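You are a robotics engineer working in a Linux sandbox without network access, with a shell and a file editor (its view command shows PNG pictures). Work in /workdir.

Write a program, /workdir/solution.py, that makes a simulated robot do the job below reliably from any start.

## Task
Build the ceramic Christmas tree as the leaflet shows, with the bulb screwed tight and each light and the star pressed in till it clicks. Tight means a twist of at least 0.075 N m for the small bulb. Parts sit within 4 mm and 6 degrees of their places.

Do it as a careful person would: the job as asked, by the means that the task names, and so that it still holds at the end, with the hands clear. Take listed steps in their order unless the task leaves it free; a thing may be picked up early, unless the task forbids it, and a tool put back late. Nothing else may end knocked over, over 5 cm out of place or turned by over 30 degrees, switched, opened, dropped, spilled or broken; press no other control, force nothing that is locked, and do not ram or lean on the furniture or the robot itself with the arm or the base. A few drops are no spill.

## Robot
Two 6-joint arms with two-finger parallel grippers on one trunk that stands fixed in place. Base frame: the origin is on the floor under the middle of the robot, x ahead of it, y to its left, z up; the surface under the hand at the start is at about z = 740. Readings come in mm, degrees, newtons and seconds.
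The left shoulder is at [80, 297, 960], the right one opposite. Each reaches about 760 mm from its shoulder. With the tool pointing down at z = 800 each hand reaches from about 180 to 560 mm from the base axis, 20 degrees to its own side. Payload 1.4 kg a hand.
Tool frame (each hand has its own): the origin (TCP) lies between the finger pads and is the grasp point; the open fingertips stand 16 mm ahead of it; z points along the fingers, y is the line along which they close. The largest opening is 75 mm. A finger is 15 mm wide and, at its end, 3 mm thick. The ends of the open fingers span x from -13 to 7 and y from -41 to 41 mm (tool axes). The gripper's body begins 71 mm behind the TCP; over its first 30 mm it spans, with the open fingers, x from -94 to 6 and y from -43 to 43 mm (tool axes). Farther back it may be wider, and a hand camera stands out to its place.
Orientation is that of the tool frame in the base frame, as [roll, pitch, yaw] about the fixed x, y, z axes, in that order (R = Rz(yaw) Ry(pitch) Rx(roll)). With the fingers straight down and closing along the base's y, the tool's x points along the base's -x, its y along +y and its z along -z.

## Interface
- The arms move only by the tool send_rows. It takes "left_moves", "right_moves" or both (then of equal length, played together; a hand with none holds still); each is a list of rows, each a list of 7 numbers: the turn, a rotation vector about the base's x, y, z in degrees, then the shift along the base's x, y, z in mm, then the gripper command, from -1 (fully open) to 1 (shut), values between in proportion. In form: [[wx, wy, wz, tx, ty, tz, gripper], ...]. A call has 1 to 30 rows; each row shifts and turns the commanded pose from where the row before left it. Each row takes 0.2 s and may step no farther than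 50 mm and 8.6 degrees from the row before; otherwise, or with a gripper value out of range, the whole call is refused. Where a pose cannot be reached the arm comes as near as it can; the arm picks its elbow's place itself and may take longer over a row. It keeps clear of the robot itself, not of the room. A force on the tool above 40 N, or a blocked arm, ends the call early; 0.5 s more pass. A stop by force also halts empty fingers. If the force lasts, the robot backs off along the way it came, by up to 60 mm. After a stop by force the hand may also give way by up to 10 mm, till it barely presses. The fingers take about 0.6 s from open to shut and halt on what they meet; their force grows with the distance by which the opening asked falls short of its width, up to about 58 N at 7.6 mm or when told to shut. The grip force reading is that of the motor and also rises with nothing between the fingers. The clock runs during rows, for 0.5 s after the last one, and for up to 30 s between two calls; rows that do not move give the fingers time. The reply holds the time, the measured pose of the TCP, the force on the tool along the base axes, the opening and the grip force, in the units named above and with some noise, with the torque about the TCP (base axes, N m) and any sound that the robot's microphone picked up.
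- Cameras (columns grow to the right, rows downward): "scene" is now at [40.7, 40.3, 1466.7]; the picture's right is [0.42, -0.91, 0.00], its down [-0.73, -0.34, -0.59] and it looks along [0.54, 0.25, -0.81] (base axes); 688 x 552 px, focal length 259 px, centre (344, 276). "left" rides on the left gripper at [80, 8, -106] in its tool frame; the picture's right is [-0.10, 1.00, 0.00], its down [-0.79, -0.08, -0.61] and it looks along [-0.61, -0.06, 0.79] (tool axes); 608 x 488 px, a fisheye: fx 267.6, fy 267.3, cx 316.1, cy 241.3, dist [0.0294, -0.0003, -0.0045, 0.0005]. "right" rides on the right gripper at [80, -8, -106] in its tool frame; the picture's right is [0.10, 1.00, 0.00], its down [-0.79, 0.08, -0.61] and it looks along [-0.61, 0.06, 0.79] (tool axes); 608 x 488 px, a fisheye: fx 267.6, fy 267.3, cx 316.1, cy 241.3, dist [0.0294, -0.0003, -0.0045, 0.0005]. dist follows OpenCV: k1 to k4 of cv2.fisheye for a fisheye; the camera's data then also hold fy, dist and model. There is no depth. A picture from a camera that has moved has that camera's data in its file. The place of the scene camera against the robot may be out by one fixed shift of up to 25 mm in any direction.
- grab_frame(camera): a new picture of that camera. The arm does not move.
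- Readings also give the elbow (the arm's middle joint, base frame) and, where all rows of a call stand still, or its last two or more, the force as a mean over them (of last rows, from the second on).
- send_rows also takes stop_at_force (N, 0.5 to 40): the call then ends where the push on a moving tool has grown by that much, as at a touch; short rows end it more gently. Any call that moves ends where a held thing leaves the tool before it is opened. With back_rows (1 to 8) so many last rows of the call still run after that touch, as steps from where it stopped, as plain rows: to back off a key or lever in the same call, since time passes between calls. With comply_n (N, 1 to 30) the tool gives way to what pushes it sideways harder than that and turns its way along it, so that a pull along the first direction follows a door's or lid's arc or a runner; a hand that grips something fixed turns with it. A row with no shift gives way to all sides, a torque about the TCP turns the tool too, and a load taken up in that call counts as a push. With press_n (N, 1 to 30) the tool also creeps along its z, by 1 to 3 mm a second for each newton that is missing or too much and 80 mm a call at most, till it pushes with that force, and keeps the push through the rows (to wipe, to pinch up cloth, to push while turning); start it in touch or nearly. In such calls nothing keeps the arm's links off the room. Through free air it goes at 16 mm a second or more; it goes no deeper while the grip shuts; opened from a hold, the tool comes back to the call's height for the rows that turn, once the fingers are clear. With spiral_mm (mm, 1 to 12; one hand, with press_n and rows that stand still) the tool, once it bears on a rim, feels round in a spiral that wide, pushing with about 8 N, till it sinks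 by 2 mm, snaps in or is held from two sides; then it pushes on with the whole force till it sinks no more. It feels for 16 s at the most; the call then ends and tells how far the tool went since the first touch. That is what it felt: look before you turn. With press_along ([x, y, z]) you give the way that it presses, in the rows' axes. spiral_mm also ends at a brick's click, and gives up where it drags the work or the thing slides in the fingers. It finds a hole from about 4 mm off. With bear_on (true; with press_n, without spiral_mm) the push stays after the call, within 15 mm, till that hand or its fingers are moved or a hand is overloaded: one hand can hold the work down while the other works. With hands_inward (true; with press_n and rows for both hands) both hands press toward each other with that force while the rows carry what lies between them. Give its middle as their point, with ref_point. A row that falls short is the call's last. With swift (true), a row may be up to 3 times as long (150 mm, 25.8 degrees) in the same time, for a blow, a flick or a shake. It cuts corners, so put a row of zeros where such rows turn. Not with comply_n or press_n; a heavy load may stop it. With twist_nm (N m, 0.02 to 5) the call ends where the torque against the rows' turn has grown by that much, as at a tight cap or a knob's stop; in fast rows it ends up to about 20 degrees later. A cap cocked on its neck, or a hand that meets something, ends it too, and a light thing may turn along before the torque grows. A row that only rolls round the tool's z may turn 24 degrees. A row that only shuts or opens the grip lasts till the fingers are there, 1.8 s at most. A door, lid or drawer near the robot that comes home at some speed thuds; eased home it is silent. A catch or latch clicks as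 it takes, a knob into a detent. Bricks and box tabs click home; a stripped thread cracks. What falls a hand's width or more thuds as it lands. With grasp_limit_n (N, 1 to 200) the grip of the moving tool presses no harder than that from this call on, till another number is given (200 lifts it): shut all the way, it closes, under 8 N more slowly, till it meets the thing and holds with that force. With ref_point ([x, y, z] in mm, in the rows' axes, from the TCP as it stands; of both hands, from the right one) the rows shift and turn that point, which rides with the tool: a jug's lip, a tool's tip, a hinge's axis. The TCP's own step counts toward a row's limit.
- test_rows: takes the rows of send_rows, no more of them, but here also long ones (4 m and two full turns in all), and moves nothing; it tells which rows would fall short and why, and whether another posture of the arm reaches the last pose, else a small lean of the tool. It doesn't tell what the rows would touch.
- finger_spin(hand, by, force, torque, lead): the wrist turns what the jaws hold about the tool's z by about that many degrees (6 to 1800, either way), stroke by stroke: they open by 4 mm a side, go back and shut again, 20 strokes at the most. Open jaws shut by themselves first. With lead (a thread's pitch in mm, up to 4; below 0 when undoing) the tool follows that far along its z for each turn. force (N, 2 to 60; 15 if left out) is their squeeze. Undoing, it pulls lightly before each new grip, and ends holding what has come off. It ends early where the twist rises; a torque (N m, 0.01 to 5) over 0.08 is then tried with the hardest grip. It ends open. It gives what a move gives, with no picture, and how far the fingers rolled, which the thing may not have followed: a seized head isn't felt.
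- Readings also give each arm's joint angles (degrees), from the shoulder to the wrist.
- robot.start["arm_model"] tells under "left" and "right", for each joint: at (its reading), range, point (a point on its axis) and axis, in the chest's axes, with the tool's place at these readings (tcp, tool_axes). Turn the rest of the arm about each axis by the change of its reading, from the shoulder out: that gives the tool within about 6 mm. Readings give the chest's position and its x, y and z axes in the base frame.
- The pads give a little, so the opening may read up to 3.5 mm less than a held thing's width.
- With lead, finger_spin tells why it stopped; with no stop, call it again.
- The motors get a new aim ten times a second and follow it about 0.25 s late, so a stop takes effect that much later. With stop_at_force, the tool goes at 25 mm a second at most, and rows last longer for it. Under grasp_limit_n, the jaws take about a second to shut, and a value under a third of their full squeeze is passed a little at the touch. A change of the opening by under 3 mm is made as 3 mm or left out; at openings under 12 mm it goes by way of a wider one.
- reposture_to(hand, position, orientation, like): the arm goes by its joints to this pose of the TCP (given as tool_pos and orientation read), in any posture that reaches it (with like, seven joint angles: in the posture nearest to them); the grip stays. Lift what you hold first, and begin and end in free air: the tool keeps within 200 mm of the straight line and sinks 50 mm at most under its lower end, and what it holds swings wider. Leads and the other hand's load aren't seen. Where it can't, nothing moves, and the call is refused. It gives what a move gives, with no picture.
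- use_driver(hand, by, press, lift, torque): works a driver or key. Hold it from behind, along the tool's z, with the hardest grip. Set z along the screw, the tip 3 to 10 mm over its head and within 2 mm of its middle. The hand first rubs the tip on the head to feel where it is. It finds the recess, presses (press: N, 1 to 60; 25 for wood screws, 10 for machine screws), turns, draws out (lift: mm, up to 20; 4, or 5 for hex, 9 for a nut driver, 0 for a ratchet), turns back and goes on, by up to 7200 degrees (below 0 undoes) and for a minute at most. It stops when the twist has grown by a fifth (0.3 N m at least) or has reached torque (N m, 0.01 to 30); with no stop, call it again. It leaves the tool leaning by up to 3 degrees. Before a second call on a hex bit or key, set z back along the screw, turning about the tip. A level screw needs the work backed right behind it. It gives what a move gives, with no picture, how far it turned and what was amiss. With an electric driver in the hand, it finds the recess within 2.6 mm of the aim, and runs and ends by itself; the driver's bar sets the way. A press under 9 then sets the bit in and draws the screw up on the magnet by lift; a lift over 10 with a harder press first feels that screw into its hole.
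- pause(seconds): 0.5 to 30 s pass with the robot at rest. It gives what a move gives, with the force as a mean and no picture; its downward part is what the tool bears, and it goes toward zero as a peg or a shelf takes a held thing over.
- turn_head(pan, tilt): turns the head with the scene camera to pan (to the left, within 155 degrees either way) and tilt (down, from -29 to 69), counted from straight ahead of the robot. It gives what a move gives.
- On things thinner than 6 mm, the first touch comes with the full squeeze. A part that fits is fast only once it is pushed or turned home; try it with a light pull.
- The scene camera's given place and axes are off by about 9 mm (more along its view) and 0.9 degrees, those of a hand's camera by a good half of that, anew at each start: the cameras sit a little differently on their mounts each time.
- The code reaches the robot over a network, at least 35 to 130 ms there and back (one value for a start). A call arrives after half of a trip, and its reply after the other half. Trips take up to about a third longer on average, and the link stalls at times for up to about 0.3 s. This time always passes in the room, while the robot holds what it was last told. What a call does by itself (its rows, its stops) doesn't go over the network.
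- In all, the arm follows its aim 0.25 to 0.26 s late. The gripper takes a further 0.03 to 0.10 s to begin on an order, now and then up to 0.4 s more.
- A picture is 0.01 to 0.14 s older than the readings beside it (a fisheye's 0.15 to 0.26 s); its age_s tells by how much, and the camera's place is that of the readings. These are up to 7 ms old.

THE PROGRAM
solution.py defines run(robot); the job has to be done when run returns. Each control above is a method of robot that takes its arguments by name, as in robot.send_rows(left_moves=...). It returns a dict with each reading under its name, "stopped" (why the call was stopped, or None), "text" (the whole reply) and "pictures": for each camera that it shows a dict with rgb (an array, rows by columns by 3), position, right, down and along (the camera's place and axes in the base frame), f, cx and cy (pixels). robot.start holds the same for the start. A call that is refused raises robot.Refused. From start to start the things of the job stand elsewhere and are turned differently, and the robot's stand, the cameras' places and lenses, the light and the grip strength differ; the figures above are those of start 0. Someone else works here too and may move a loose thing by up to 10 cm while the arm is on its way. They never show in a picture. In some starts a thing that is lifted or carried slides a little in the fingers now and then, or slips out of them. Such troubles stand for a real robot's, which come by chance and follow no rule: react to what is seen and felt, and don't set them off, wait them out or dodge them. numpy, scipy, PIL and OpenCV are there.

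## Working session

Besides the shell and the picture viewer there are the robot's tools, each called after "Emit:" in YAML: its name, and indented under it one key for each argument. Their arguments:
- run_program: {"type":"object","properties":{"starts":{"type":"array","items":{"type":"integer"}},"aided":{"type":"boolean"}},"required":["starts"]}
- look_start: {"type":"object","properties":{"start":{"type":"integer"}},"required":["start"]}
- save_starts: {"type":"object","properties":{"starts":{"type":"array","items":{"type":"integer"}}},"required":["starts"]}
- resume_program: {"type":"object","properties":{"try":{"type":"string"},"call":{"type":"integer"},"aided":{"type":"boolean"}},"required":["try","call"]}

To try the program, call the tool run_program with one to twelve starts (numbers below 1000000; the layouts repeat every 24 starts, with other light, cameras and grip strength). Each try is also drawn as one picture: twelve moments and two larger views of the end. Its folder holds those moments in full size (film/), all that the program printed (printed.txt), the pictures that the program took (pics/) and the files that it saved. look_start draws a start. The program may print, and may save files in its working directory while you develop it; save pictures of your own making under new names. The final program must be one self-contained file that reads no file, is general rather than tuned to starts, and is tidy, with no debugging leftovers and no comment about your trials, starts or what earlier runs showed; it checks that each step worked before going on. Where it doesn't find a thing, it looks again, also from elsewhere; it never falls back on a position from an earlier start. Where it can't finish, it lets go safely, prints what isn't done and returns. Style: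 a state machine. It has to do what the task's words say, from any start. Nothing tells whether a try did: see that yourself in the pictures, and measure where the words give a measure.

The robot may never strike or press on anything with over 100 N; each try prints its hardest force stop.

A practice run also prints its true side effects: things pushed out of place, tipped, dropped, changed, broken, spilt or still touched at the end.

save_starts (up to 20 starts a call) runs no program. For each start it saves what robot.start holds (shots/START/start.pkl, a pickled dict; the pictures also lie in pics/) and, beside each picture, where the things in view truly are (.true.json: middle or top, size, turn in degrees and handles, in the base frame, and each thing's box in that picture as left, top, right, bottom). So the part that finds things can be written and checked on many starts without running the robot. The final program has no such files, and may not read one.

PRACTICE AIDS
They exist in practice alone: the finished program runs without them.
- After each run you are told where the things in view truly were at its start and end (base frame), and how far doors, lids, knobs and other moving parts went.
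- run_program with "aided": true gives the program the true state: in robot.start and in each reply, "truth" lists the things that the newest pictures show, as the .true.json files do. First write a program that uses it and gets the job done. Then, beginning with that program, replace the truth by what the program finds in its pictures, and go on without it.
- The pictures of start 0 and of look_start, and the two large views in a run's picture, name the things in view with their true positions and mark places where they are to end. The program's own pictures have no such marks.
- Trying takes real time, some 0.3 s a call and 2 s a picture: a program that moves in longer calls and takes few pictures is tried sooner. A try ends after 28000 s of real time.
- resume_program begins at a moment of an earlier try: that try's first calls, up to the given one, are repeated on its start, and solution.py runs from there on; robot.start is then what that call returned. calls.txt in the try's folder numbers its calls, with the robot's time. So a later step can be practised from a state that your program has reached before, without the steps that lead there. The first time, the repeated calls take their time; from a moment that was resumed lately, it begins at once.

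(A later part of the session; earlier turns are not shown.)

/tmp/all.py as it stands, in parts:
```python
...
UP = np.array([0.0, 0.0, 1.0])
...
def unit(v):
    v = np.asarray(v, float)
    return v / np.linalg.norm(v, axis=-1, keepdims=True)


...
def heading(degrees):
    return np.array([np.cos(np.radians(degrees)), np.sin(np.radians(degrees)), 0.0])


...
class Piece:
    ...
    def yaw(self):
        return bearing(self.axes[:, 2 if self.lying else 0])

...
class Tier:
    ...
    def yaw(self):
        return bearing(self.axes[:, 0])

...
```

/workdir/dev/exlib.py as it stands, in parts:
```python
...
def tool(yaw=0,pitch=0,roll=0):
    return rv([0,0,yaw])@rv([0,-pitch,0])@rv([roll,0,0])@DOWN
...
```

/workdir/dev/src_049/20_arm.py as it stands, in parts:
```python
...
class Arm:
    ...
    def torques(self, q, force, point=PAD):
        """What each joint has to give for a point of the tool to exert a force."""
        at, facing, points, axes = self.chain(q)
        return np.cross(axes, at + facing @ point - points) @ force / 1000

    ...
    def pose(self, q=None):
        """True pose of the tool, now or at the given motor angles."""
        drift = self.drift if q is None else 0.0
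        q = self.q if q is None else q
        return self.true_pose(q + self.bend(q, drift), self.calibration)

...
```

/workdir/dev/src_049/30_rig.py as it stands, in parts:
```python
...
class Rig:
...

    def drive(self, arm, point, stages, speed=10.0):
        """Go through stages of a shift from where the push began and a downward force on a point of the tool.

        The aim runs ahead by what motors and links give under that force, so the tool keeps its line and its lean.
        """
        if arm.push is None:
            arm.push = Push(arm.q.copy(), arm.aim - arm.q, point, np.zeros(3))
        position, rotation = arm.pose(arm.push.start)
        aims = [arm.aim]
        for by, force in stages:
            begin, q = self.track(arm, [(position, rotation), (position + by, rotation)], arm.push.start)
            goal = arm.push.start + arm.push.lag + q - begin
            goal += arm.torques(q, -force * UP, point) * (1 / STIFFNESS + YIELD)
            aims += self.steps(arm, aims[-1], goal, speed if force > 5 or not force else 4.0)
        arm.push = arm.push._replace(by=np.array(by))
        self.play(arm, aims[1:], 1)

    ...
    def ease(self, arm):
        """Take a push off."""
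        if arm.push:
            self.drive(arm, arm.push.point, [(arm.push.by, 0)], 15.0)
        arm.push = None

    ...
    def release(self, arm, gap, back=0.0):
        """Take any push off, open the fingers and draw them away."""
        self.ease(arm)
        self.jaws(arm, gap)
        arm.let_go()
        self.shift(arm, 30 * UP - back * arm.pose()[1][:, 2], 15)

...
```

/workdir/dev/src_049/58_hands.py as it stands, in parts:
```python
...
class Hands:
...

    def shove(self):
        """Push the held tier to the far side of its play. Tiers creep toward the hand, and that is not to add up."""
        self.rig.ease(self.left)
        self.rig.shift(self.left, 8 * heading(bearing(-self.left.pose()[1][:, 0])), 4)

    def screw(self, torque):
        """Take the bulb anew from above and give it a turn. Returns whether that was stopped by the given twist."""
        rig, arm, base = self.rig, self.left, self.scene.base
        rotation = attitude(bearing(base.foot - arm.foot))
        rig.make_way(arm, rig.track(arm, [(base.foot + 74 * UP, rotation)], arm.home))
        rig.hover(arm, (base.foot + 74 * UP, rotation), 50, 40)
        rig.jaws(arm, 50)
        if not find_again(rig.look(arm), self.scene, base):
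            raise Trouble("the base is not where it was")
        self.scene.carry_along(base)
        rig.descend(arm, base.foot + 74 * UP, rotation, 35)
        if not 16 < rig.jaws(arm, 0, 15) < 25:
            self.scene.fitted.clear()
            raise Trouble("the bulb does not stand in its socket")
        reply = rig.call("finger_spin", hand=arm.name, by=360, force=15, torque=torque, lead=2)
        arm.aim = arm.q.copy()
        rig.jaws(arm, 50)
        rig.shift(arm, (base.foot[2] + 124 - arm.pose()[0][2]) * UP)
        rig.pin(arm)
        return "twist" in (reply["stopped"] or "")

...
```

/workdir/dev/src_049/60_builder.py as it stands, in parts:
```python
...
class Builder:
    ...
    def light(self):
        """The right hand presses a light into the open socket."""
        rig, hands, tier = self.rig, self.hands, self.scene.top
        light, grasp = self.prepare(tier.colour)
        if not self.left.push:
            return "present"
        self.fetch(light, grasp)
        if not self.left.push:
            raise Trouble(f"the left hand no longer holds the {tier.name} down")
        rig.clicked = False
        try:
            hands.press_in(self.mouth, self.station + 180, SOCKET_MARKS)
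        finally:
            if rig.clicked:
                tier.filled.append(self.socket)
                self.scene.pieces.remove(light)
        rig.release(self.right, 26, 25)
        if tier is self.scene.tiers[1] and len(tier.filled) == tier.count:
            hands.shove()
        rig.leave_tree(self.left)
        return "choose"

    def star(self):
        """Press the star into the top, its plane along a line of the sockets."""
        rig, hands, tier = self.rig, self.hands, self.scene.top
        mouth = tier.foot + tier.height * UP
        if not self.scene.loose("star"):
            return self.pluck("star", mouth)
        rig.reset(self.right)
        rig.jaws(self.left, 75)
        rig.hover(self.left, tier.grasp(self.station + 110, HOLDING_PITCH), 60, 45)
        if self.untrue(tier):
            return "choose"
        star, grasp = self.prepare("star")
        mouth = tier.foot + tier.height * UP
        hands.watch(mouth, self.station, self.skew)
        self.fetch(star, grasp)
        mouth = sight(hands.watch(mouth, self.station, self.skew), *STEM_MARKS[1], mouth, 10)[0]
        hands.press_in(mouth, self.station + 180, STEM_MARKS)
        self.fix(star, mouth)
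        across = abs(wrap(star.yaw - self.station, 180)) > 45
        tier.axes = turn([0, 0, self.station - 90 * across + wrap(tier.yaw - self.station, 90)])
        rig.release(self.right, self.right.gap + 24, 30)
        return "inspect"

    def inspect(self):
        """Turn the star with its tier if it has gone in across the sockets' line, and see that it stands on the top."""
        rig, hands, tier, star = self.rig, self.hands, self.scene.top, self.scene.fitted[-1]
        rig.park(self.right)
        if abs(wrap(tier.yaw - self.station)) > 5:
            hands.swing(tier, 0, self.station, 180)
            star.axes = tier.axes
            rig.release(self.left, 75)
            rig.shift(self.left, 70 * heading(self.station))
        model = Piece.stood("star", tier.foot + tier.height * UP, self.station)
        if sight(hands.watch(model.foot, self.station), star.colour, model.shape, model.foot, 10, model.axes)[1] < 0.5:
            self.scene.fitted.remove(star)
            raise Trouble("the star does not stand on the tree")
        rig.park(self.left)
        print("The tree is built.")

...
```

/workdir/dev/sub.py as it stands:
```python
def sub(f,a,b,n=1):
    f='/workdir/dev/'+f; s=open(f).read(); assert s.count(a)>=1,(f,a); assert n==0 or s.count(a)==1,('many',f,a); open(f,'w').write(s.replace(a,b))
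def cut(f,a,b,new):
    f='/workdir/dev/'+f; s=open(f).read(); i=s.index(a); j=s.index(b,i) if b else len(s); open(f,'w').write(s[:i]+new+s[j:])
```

```bash
cd /workdir; for s in $(seq 224 235); do echo "$s: $(sed -n '/== inspect/,$p' runs/049_start$s/log.txt | grep -c 'take small') $(grep -c '== star' runs/049_start$s/log.txt) | $(grep '!!!!' runs/049_start$s/log.txt | cut -c6-90 | tr '\n' ';')"; done; sed -n '/== star/,$p' runs/049_start233/log.txt | cut -c1-170; sed -n 1,60p dev/src/20_arm.py
```

```text
224: 0 1 | light: the red light is not well in the fingers;The tree is built.;
225: 0 1 | tighten: the bulb does not stand in its socket;tighten: the bulb does not stand in its socket;The tree is built.;
226: 0 1 | light: the yellow light does not click;stack: the small tier is not to be seen;The tree is built.;
227: 0 1 | The tree is built.;
228: 0 1 | light: the yellow light lies otherwise than was thought;light: the yellow light and its place are not seen well enough;The tree is built.;
229: 0 1 | The tree is built.;
230: 0 1 | clear: the yellow light lies otherwise than was thought;clear: the yellow light lies otherwise than was thought;clear: the yellow light lies otherwise than was thought;set_bulb: the bulb lies otherwise than was thought;light: the yellow light hangs askew in the fingers;The tree is built.;
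231: 0 1 | clear: the left arm was stopped: stopped in row 10 (left hand): the held thing left t;stack: the left arm was stopped: stopped in row 6 (left hand): the held thing left th;present: the right arm was stopped: out of reach;stack: the left arm was stopped: stopped in row 6 (left hand): the held thing left th;The tree is built.;
232: 0 1 | set_bulb: the right arm was stopped: stopped in row 5 (right hand): the held thing le;recover: the bulb has left the fingers;The tree is built.;
233: 0 1 | The tree is built.;
234: 0 1 | present: the blue light is not well in the fingers;The tree is built.;
235: 0 1 | clear: the yellow light lies otherwise than was thought;light: the yellow light lies otherwise than was thought;The tree is built.;
 954 == star t 1908.6 real 5205
 957   reset r [-0.   0.1 -0.2  0.4 -0.4 -0.4]
 958   jaws l 75 -> 75.0 (0 N) F [-2.2  0.9 -0.9]
 960   again small tier True [422.9 231.7 959.1] d [ 1.1 -4.4  1.1] yaw 55.7 -0.2 []
 961   jaws l 75 -> 75.0 (0 N) F [-0.1  0.  -1.4]
 963  take star [513.6  82.3 783.9] right 88 55 40
 964   jaws r 50 -> 49.5 (0 N) F [-0.9  0.9  0.2]
 966   again star True [514.4  85.7 784.6] d [-0.4  0.4  0.7] yaw 88.3 0.0 []
 967   jaws r 40 -> 39.6 (0 N) F [ 0.5 -1.   1.3]
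 968   descend r at [514.1  77.5 790.3] err [ 0.2 -0.8 -0. ] F [-1.1 -0.3  1. ]
 969   jaws r 0 -> 7.5 (55 N) F [-1.3 -1.7  0.5]
 970   lift r gap 7.5 F [ 0.2  1.1 -1.2]
 971   jaws l 75 -> 75.0 (0 N) F [ 0.6 -0.3 -0.8]
 976   offset miss [  0.6   2.9 -18.3] mouth [421.  232.5 966.9]  y [-0.4  0.4  0.7] 0.90 | d [-0.  -0.8  1.6] 0.72 | d [-1.9  1.6  1.2] 0.79 | d [-1.  -0.3 -1.4] 0.82 | 
 977   descend r at [ 416.6  225.9 1013.6] err [ 0.4 -1.  -3.3] F [4.  2.4 1.4]
 979   offset miss [1.6 1.1 1.6] mouth [421.  232.9 968.3]  d [0.  0.4 1.4] 0.77 | d [0.1 0.  0.1] 0.82 | y [-0.1 -0.1 -0.7] 0.86 | y [ 0.1  0.9 -1.7] 0.52 | y [-0.4  0.2
 980   descend r at [ 416.   227.  1019.2] err [ 0.6 -1.1 -4.2] F [2.8 2.6 0.4]
 982   offset miss [ 1.  -0.5 -2. ] mouth [421.7 232.9 969.2]  d [ 0.6 -0.1  0.9] 0.74 | d [-0.1  0.  -0.3] 0.80 | y [ 0.1 -0.1 -0.1] 0.88 | y [ 0.6 -0.7  2.6] 0.56 | y [
 983   drive r [ 0.8  0.3 -8. ] 3 at [418.9 229.9 964.7] F [-1.1 -3.   0.8] []
 984   depth 2.4 ['d [ 0.3 -0.4 -0.7] 0.78']
 985   drive r [ 0.9  0.5 -9. ] 6 at [419.6 228.9 962.8] F [-2.1 -2.   4.7] []
 986   depth 2.3 ['d [ 0.3 -0.3 -0.5] 0.79']
 987   drive r [ 0.9  0.5 -9. ] 0 at [421.7 232.4 969.5] F [-2.8 -2.6 -1.2] []
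 988   descend r at [ 416.2  226.8 1020.4] err [-0.  -1.6 -4.4] F [-0.2  0.5 -1.7]
 990   offset miss [ 2.4 -0.9 -4. ] mouth [422.2 232.7 969.5]  d [ 0.5 -0.2  0.3] 0.78 | d [0.5 0.3 0.1] 0.78 | y [0.2 0.2 1. ] 0.84 | y [-0.4 -0.8  1.2] 0.51 | y [ 0.6 -
 991   descend r at [ 417.5  227.8 1020.4] err [-0.2 -0.4 -3.1] F [3.1 2.7 0.9]
 993   offset miss [ 0.2 -1.1 -4.3] mouth [422.4 232.8 970.3]  d [0.2 0.2 0.8] 0.80 | d [-0. -0.  0.] 0.82 | y [ 0.1 -0.1 -0.1] 0.84 | y [-0.3  0.7 -2.3] 0.52 | y [ 0.6 -
 994   descend r at [ 418.2  227.6 1020.2] err [-1.2 -0.6 -4.3] F [2.2 2.5 0.3]
 996   offset miss [ 0.6 -1.5 -4.4] mouth [422.3 232.4 968.9]  d [-0.  -0.4 -1.5] 0.77 | d [-0.   0.  -0.1] 0.80 | y [-0.1  0.  -0.1] 0.84 | y [-0.5  0.6 -2.2] 0.51 | y [
 997   descend r at [ 419.2  227.5 1019.9] err [-1.4 -0.3 -3.5] F [2.2 3.  1.1]
 999   offset miss [-0.1 -1.6 -4. ] mouth [423.  232.3 969.8]  d [ 0.7 -0.1  0.9] 0.81 | d [-0.1 -0.  -0.1] 0.80 | y [-0.   0.   0.1] 0.86 | y [-0.   0.4 -1. ] 0.52 | y [
1000   descend r at [ 420.   227.  1019.9] err [-2.3 -1.1 -4.7] F [2.2 2.9 1. ]
1002   offset miss [ 2.  -0.8 -3.2] mouth [422.9 232.1 969. ]  d [-0.1 -0.2 -0.8] 0.78 | d [ 0.   0.1 -0.1] 0.78 | y [-0.  -0.1 -0.5] 0.88 | y [-0.7  0.3 -2. ] 0.50 | y [
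1003   descend r at [ 421.2  227.8 1020.4] err [-1.8 -0.1 -4. ] F [2.2 3.4 1.5]
1005   offset miss [-1.6  1.5 -3.2] mouth [421.4 233.4 970.2]  d [-1.5  1.3  1.2] 0.78 | d [ 0.1 -0.1  0.3] 0.82 | y [0.  0.  0.2] 0.87 | y [ 0.4  1.  -1.5] 0.55 | y [ 0.
1006   descend r at [ 420.   227.6 1020.9] err [-0.6 -0.7 -4. ] F [2.  2.4 1. ]
1008   offset miss [-0.3  1.1 -3.6] mouth [422.1 233.  970.2]  d [ 0.6 -0.4  0. ] 0.78 | d [-0.1  0.  -0.2] 0.82 | y [-0.1  0.  -0.1] 0.86 | y [-0.5  0.1 -1.1] 0.56 | y [
1009   drive r [-0.6  1.1 -9.6] 3 at [422.2 231.6 964.3] F [1.  1.7 2.2] []
1010   depth 2.2 ['d [-1.1  0.  -2.4] 0.73']
1011   drive r [ -0.4   1.3 -10.6] 6 at [420.8 228.6 956.4] F [-0.6 -1.2  0.3] []
1012   depth 9.7 ['d [-0.1 -0.3 -1.6] 0.77']
1013    TEXT heard: snap
1013   drive r [ -0.4   1.3 -13.6] 16 at [418.5 226.2 948.6] F [ 1.2  1.1 10.2] []
1014   drive r [ -0.4   1.3 -13.6] 0 at [422.5 231.4 958. ] F [ 0.1  0.1 -0.6] []
1015   jaws r 31.5 -> 31.5 (0 N) F [1.4 2.6 0.1]
1016 == inspect t 1980.3 real 5445
1019   jaws l 75 -> 75.0 (0 N) F [ 0.4  0.5 -0.1]
!!!! The tree is built.
1022 end None real 5459 {'send_rows': (753, 4484), 'grab_frame': (255, 569), 'finger_spin': (6, 157), 'reposture_to': (8, 7)}


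# ---------------------------------------------------------------- arms

JOINTS = [0, 1, 3, 4, 5, 6]
STRAIGHT = 17.0  # degrees at which the elbow is all but straight
DEAD_BAND = np.array([0.05, 0.2, 0.15, 0.45, 0.45, 0.45])  # degrees by which friction holds each joint back
PLAY = np.array([0.07, 0.0, 0.0, 0.03, 0.09, 0.08])  # degrees of backlash behind each motor
STIFFNESS = np.array([6.5, 6.5, 6.5, 0.21, 0.18, 0.18])  # N m a degree between aim and motor
SAG = np.array([0.0, 0.045, 0.0, 0.42, 1.1, 0.0])  # degrees a N m between motor and link, under the arm's weight
YIELD = np.array([0.02, 0.02, 0.02, 0.85, 1.5, 0.0])  # the same under a load on the tool
# Calibration: joint offsets, camera shift and turn on its mount, shift and lean of the arm's foot.
SPREAD = np.array([2.5, 2.5, 2.5, 2.5, 2.5, 2.5, 6, 6, 6, 1.5, 1.5, 1.5, 10, 10, 5, 1, 1])
PAD = np.array([0.0, 0.0, 10.0])


def balls(*chains):
    """Balls as rows of x, y, z and radius, from chains given by their first ball, last ball and count."""
    return np.concatenate([np.linspace(first, last, count) for first, last, count in chains])


NO_BALLS = np.zeros((0, 4))
FINGER = balls(((5, 1.5, 15, 1.5), (-5, 1.5, 15, 1.5), 3),
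               ((5, 1, 7, 1), (5, 1, -70, 1), 9), ((5, 4, 7, 1), (5, 21, -65, 1), 9),
               ((-11, 1, 8, 1), (-60, 1, -39, 1), 8), ((-11, 3.5, 8, 1), (-60, 9, -39, 1), 8),
               ((-68, 1, -44, 1), (-93, 1, -53, 1), 4), ((-68, 10, -44, 1), (-93, 13, -53, 1), 4),
               ((-8, 6, -15, 5), (-30, 10, -60, 10), 4), ((-45, 7, -50, 7), (-87, 7, -63, 7), 4))
HAND = balls(((-10, -38, -85, 14), (-10, 38, -85, 14), 5), ((-78, -38, -85, 14), (-78, 38, -85, 14), 5),
             ((-44, 0, -105, 42), (-44, 0, -240, 48), 5), ((-10, 0, -115, 6), (65, 0, -113, 10), 7))


class Arm:
    """Kinematics of one arm, both as its motors read it and as it truly stands."""

    def __init__(self, name, start):
        self.name, self.side = name, 1 if name == "left" else -1
        model, chest = start["arm_model"][name], np.array(start["chest position"], float)
        self.home = np.array(model["at"], float)[JOINTS]
        self.limits = np.array(model["range"], float)[JOINTS]
        self.points = np.array(model["point"], float)[JOINTS] + chest
        self.axes = unit(np.array(model["axis"], float)[JOINTS])
        self.tcp = np.array(model["tcp"], float) + chest
        self.tool = Rotation.from_matrix(np.array(model["tool_axes"]).T).as_matrix()
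        self.foot = self.points[0]
        self.calibration, self.gains = np.zeros(17), None
        self.q, self.drift, self.grip = self.home.copy(), np.zeros(6), -1.0
        self.push = None
        self.forget_lag()
        self.read(start)
        self.aim = self.q.copy()
        self.let_go()
        position, rotation = self.forward(self.q)
        picture = start["pictures"][name]
        self.lens_at = rotation.T @ (np.array(picture["position"]) - position)
        self.lens_axes = rotation.T @ picture_axes(picture)

    def forget_lag(self):
        """By how much each joint stops short of its aim, either way, till more is learnt."""
        self.lag = {1: DEAD_BAND.copy(), -1: -DEAD_BAND}
```

```bash
cd /workdir/dev; cat > e.py <<'E'
from sub import *
sub('src/30_rig.py','''    def drive(self, arm, point, stages, speed=10.0):
        """Go through stages of a shift from where the push began and a downward force on a point of the tool.
''','''    def drive(self, arm, point, stages, speed=10.0, along=-UP):
        """Go through stages of a shift from where the push began and a force on a point that rides with the tool.
''')
sub('src/30_rig.py','arm.torques(q, -force * UP, point)','arm.torques(q, force * along, point)')
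cut('src/58_hands.py','    def shove(self):','    def screw(self, torque):','''    def shove(self, arm, tier, yaw):
        """Ease the top tier across its play, toward yaw. All tiers creep the other way, and that is not to add up."""
        self.rig.ease(arm)
        position, rotation = arm.pose()
        foot, way = rotation.T @ (tier.foot - position), heading(yaw)
        self.rig.drive(arm, foot, [(3 * way, 1.6)], along=unit(way + UP))

''')
sub('src/60_builder.py','''        if tier is self.scene.tiers[1] and len(tier.filled) == tier.count:
            hands.shove()
''','')
sub('src/60_builder.py','''        rig.release(self.right, self.right.gap + 24, 30)
''','''        hands.shove(self.right, tier, self.station + 120)
        rig.release(self.right, self.right.gap + 24, 30)
''')
sub('src/60_builder.py','''            star.axes = tier.axes
''','''            star.axes = tier.axes
            hands.shove(self.left, tier, self.station + 120)
''')
E
cat sub.py; python3 e.py; grep -n -A9 "def shove" src/58_hands.py; sed -n 60,186p src/20_arm.py; cd ..; for s in 226 228 231; do echo "--- $s"; grep -B9 -A3 '!!!! \(light: the yellow light does\|stack: the small\|light: the yellow light and\|present: the right\)' runs/049_start$s/log.txt | cut -c1-190; done
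```

```text
def sub(f,a,b,n=1):
    f='/workdir/dev/'+f; s=open(f).read(); assert s.count(a)>=1,(f,a); assert n==0 or s.count(a)==1,('many',f,a); open(f,'w').write(s.replace(a,b))
def cut(f,a,b,new):
    f='/workdir/dev/'+f; s=open(f).read(); i=s.index(a); j=s.index(b,i) if b else len(s); open(f,'w').write(s[:i]+new+s[j:])
217:    def shove(self, arm, tier, yaw):
218-        """Ease the top tier across its play, toward yaw. All tiers creep the other way, and that is not to add up."""
219-        self.rig.ease(arm)
220-        position, rotation = arm.pose()
221-        foot, way = rotation.T @ (tier.foot - position), heading(yaw)
222-        self.rig.drive(arm, foot, [(3 * way, 1.6)], along=unit(way + UP))
223-
224-    def screw(self, torque):
225-        """Take the bulb anew from above and give it a turn. Returns whether that was stopped by the given twist."""
226-        rig, arm, base = self.rig, self.left, self.scene.base

    def chain(self, q):
        rotation, shift, points, axes = np.eye(3), np.zeros(3), [], []
        for point, axis, angle in zip(self.points, self.axes, q - self.home):
            points.append(rotation @ point + shift)
            axes.append(rotation @ axis)
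            step = turn(axis * angle)
            shift = shift + rotation @ (point - step @ point)
            rotation = rotation @ step
        return rotation @ self.tcp + shift, rotation @ self.tool, np.array(points), np.array(axes)

    def forward(self, q):
        return self.chain(q)[:2]

    def inverse(self, position, rotation, q):
        """Joint angles near q for a pose as read, and what is left of the error."""
        q, weight, left = np.array(q, float), np.array([1, 1, 1, 4, 4, 4.0]), []
        for _ in range(30):
            at, facing, points, axes = self.chain(q)
            miss = cv2.Rodrigues(rotation @ facing.T)[0][:, 0]
            error = np.r_[position - at, np.degrees(miss)] * weight
            left.append(np.linalg.norm(error))
            if left[-1] < 0.01 or (len(left) > 8 and left[-1] > 0.9 * left[-4]):
                break
            jac = np.vstack([np.radians(np.cross(axes, at - points).T), axes.T]) * weight[:, None]
            step = np.linalg.solve(jac.T @ jac + (0.002 + 0.05 * min(left[-1], 20)) * np.eye(6), jac.T @ error)
            q = np.clip(q + step * min(1, 25 / np.abs(step).max()), *self.limits.T)
        return q, left[-1]

    def read(self, reply):
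        """Take new readings, and from their change the side on which each joint's play lies."""
        self.force = np.array(reply[self.name + "_ft_force"], float)
        self.gap = float(reply[self.name + "_finger_gap"])
        rotation = Rotation.from_euler("xyz", reply[self.name + "_orientation"], degrees=True).as_matrix()
        rough = np.array(reply[self.name + "_joint angles"], float)[JOINTS]
        q = self.inverse(np.array(reply[self.name + "_tool_pos"], float), rotation, rough)[0]
        self.drift = np.clip(self.drift + np.where(np.abs(q - self.q) > 0.08, q - self.q, 0) / 0.12, -1, 1)
        self.q = q

    def torques(self, q, force, point=PAD):
        """What each joint has to give for a point of the tool to exert a force."""
        at, facing, points, axes = self.chain(q)
        return np.cross(axes, at + facing @ point - points) @ force / 1000

    def effort(self):
        """What each joint gives toward a push."""
        return (self.aim - self.q) * STIFFNESS * bool(self.push)

    def bend(self, q, drift):
        """How far the links lie from the motors under their weight and that of the load, and by their play."""
        at, facing, points, axes = self.chain(q)
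        centres = np.vstack([(points[1:5] + points[2:6]) / 2, at + facing @ [-38, 0, -105], at + facing @ PAD])
        weights = np.array([11.8, 8.8, 4.4, 3.9, 6.9, self.weight]) / 1000
        torque = np.zeros(6)
        for i in (1, 3, 4):
            torque[i] = axes[i] @ cross(UP, weights[i - 1:] @ (centres[i - 1:] - points[i]))
        return SAG * torque - PLAY * drift

    def true_pose(self, bent, calibration):
        position, rotation = self.forward(bent + calibration[:6])
        lean = turn([calibration[15], calibration[16], 0])
        return self.foot + lean @ (position - self.foot) + calibration[12:15], lean @ rotation

    def pose(self, q=None):
        """True pose of the tool, now or at the given motor angles."""
        drift = self.drift if q is None else 0.0
        q = self.q if q is None else q
        return self.true_pose(q + self.bend(q, drift), self.calibration)

    def where(self, point):
        """True place of a point of the tool."""
        position, rotation = self.pose()
        return position + rotation @ point

    def mount(self, calibration=None):
        """True place and axes of the camera in the tool frame."""
        c = self.calibration if calibration is None else calibration
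        return self.lens_at + c[6:9], turn(c[9:12]) @ self.lens_axes

    def solve(self, position, rotation, seed=None, spare=1.0):
        """Motor angles for a true pose, or None where it lies out of reach."""
        c = self.calibration
        lean = turn([c[15], c[16], 0]).T
        position = self.foot + lean @ (np.asarray(position, float) - c[12:15] - self.foot)
        bent, error = self.inverse(position, lean @ rotation, self.home if seed is None else seed)
        q = bent - c[:6]
        margin = min((q - self.limits[:, 0]).min(), (self.limits[:, 1] - q).min(), (q[2] - STRAIGHT) / 4)
        if error > 0.3 or margin < spare:
            return None
        return q - self.bend(q, 0.0)

    def hand(self, position, rotation, gap):
        """Balls that cover the hand at a pose."""
        finger = FINGER + [0, gap / 2, 0, 0]
        return placed(np.vstack([finger, finger * [1, -1, 1, 1], HAND, [*self.lens_at, 16]]), position, rotation)

    def body(self, q, gap=None):
        """Balls that cover the hand, its load and, last, the wrist's motor and the forearm."""
        _, _, points, axes = self.chain(q + self.calibration[:6])
        points, pose = points + self.calibration[12:15], self.pose(q)
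        motor = [*(points[4] + 26 * self.side * axes[4]), 42]
        links = np.vstack([motor, balls(((*points[2], 50), (*points[3], 48), 6))])
        return np.vstack([self.hand(*pose, self.gap if gap is None else gap), placed(self.bulk, *pose), links])

    def take_up(self, thing, hold):
        """Note that the hand holds a thing, and how that lies in it: the fingers have drawn it to their middle."""
        position, rotation = self.pose()
        self.held, self.hold, self.held_axes = thing, hold, rotation.T @ thing.axes
        self.held_at = rotation.T @ (thing.foot - position) - [0, rotation[:, 1] @ (thing.middle - position), 0]
        self.bulk, self.taken_from = placed(thing.bulk(), self.held_at, self.held_axes), thing.foot.copy()

    def holding_upright(self, foot, yaw):
        """Pose of the tool, at a heading, with which what it holds stands upright on a place."""
        down = -self.held_axes[:, 2]
        rotation = attitude(yaw, np.degrees(np.arctan2(down[0], down[2])))
        return foot - rotation @ self.held_at, rotation

    def let_go(self):
        self.held, self.weight, self.bulk = None, 0.0, NO_BALLS


def placed(rows, position, rotation):
    return np.c_[rows[:, :3] @ rotation.T + position, rows[:, 3]]


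def picture_axes(picture):
    return Rotation.from_matrix(np.array([picture["right"], picture["down"], picture["along"]]).T).as_matrix()
--- 226
 700   descend r at [355.2 136.9 886.6] err [ 0.3 -1.3  0.6] F [-0.6 -0.3  0.8]
 702   offset miss [ 0.7  0.2 -6.3] mouth [361.4 144.4 856.3]  w [ 0.5 -0.6 -1.3] 0.93 | d [-0.2 -0.1  0.1] 1.00 | y [-0.1  0.1  0.2] 0.96 | y [0.1 0.  0. ] 0.62 | y [-0.   0.1 -0.1] 1.00
 703   drive r [  0.1   0.5 -12.3] 3 at [361.4 145.3 849.1] F [-2.6 -4.3  6.8] []
 704   depth 4.4 ['w [ 0.8 -0.5 -0.5] 0.74']
 705   drive r [  0.2   0.7 -16.3] 16 at [356.4 140.8 837. ] F [-1.2  0.2 20.3] []
 706   drive r [  0.2   0.7 -18.3] 19 at [354.4 140.3 833. ] F [ 0.4  2.  19.7] []
 707   drive r [  0.2   0.7 -19.3] 22 at [353.  139.4 829.3] F [ 1.8  2.9 23. ] []
 708   drive r [  0.2   0.7 -21.3] 22 at [353.4 139.1 828.9] F [ 1.5  2.2 25.8] []
 709   drive r [  0.2   0.7 -21.3] 0 at [361.  147.  844.7] F [ -7.6 -10.6  14.3] []
!!!! light: the yellow light does not click
 710 == recover t 1449.2 real 3848
 711   lift r gap 10.9 F [ 0.2 -0.5 -1.8]
 713   descend r at [ 358.3 -144.6  776.9] err [-2.7  0.1 -1. ] F [-0.3 -0.3  3. ]
--
 771   depth 3.6 ['w [ 0.9 -0.7 -0.7] 0.76']
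 772    TEXT heard: snap
 772   drive r [  0.4   0.  -13.7] 16 at [359.1 142.6 835. ] F [ 1.1  2.2 16.2] []
 773   drive r [  0.4   0.  -13.7] 0 at [364.1 148.4 844.9] F [-1.7 -2.7  3.5] []
 774   jaws r 26 -> 25.7 (0 N) F [-0.1 -1.5  0. ]
 776   drive l [0. 0. 0.] 0 at [398.3 198.8 894.8] F [-1.9  0.2  0.5] []
 778   jaws l 69 -> 68.5 (0 N) F [-0.5  0.3  0.5]
 779 == choose t 1575.9 real 4385
 779 == stack t 1575.9 real 4385
!!!! stack: the small tier is not to be seen
 779 == recover t 1575.9 real 4385
 780   jaws r 75 -> 74.8 (0 N) F [ 0.8  1.1 -0.7]
 782   jaws l 75 -> 74.5 (0 N) F [ 0.2  0.3 -0.5]
--- 228
 615  take yellow light [ 402.2 -129.3  764.2] right 117 -35 28.7
 617   again yellow light True [ 402.  -129.9  764.2] d [-0.2 -0.6  0. ] yaw 116.4 -0.2 []
 618   jaws r 28.7 -> 28.7 (0 N) F [-0.3 -0.6 -0.6]
 619   descend r at [ 397.9 -121.7  775.9] err [-0.2 -1.1 -0.9] F [-1.8  0.1  2. ]
 620   jaws r 0 -> 10.6 (52 N) F [-0.1  0.5  1.8]
 621   lift r gap 10.6 F [ 0.3 -0.1 -1.2]
 624   offset miss [  6.7   5.1 -12.4] mouth [432.3 134.4 854.4]  w [-2.6  3.6  4.3] 1.00 | d [-0.  -0.3  0.4] 1.00 | y [-0.6  0.2 -1.3] 0.81 | y [-3.9 -2.9  2.5] 0.40 | y [ 0.1 -0.1  0.3] 1
 625   descend r at [429.  130.5 886.2] err [ 1.3  0.7 -0.6] F [-0.7  0.4  1.4]
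 634   offset FAILED ['w [0.1 0.4 1.7] 0.99', 'd [-0.2  0.1 -0.2] 1.00', 'y [ 0.2 -0.   0.7] 0.84', 'y [14.3  9.  -6.2] 0.25', 'y [-0.8 -1.3  1. ] 0.00', 'w [-0.1  0.2  0.5] 0.99', 'd [-0.2 
!!!! light: the yellow light and its place are not seen well enough
 634 == recover t 1268.5 real 2636
 635   lift r gap 10.6 F [ 0.5  0.2 -1.6]
 637   descend r at [ 507.6 -126.8  776.9] err [ 1.1 -0.4 -2.7] F [-2.6 -0.2  2.5]
--- 231
 803   drive r [  1.2   0.6 -14.4] 0 at [428.5 124.7 845.5] F [-0.9 -0.6  2.1] []
 804   jaws r 26 -> 25.6 (0 N) F [ 0.3 -0.2 -0.4]
 806   drive l [0. 0. 0.] 0 at [473.2 175.4 894.8] F [-1.  -0.9 -1.7] []
 807   jaws l 69 -> 68.5 (0 N) F [-0.1 -0.2 -0.8]
 808 == choose t 1672.2 real 3423
 808 == present t 1672.2 real 3423
 808  take yellow light [524.9  25.6 745.9] right 74 25 24.7
 810   jaws r 50 -> 49.6 (0 N) F [ 0.4  0.  -0.9]
 811    TEXT right hand out of reach, approached as far as the arm can: row 9 (row 9: the arm can't take that pose from this posture; short by 6.0 mm and 2.0 degrees)
!!!! present: the right arm was stopped: out of reach
 812 == recover t 1685.1 real 3439
 813   jaws r 75 -> 74.6 (0 N) F [-0.2 -0.1  1.3]
 815   jaws l 75 -> 74.6 (0 N) F [-1.1 -0.7 -0.4]
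```

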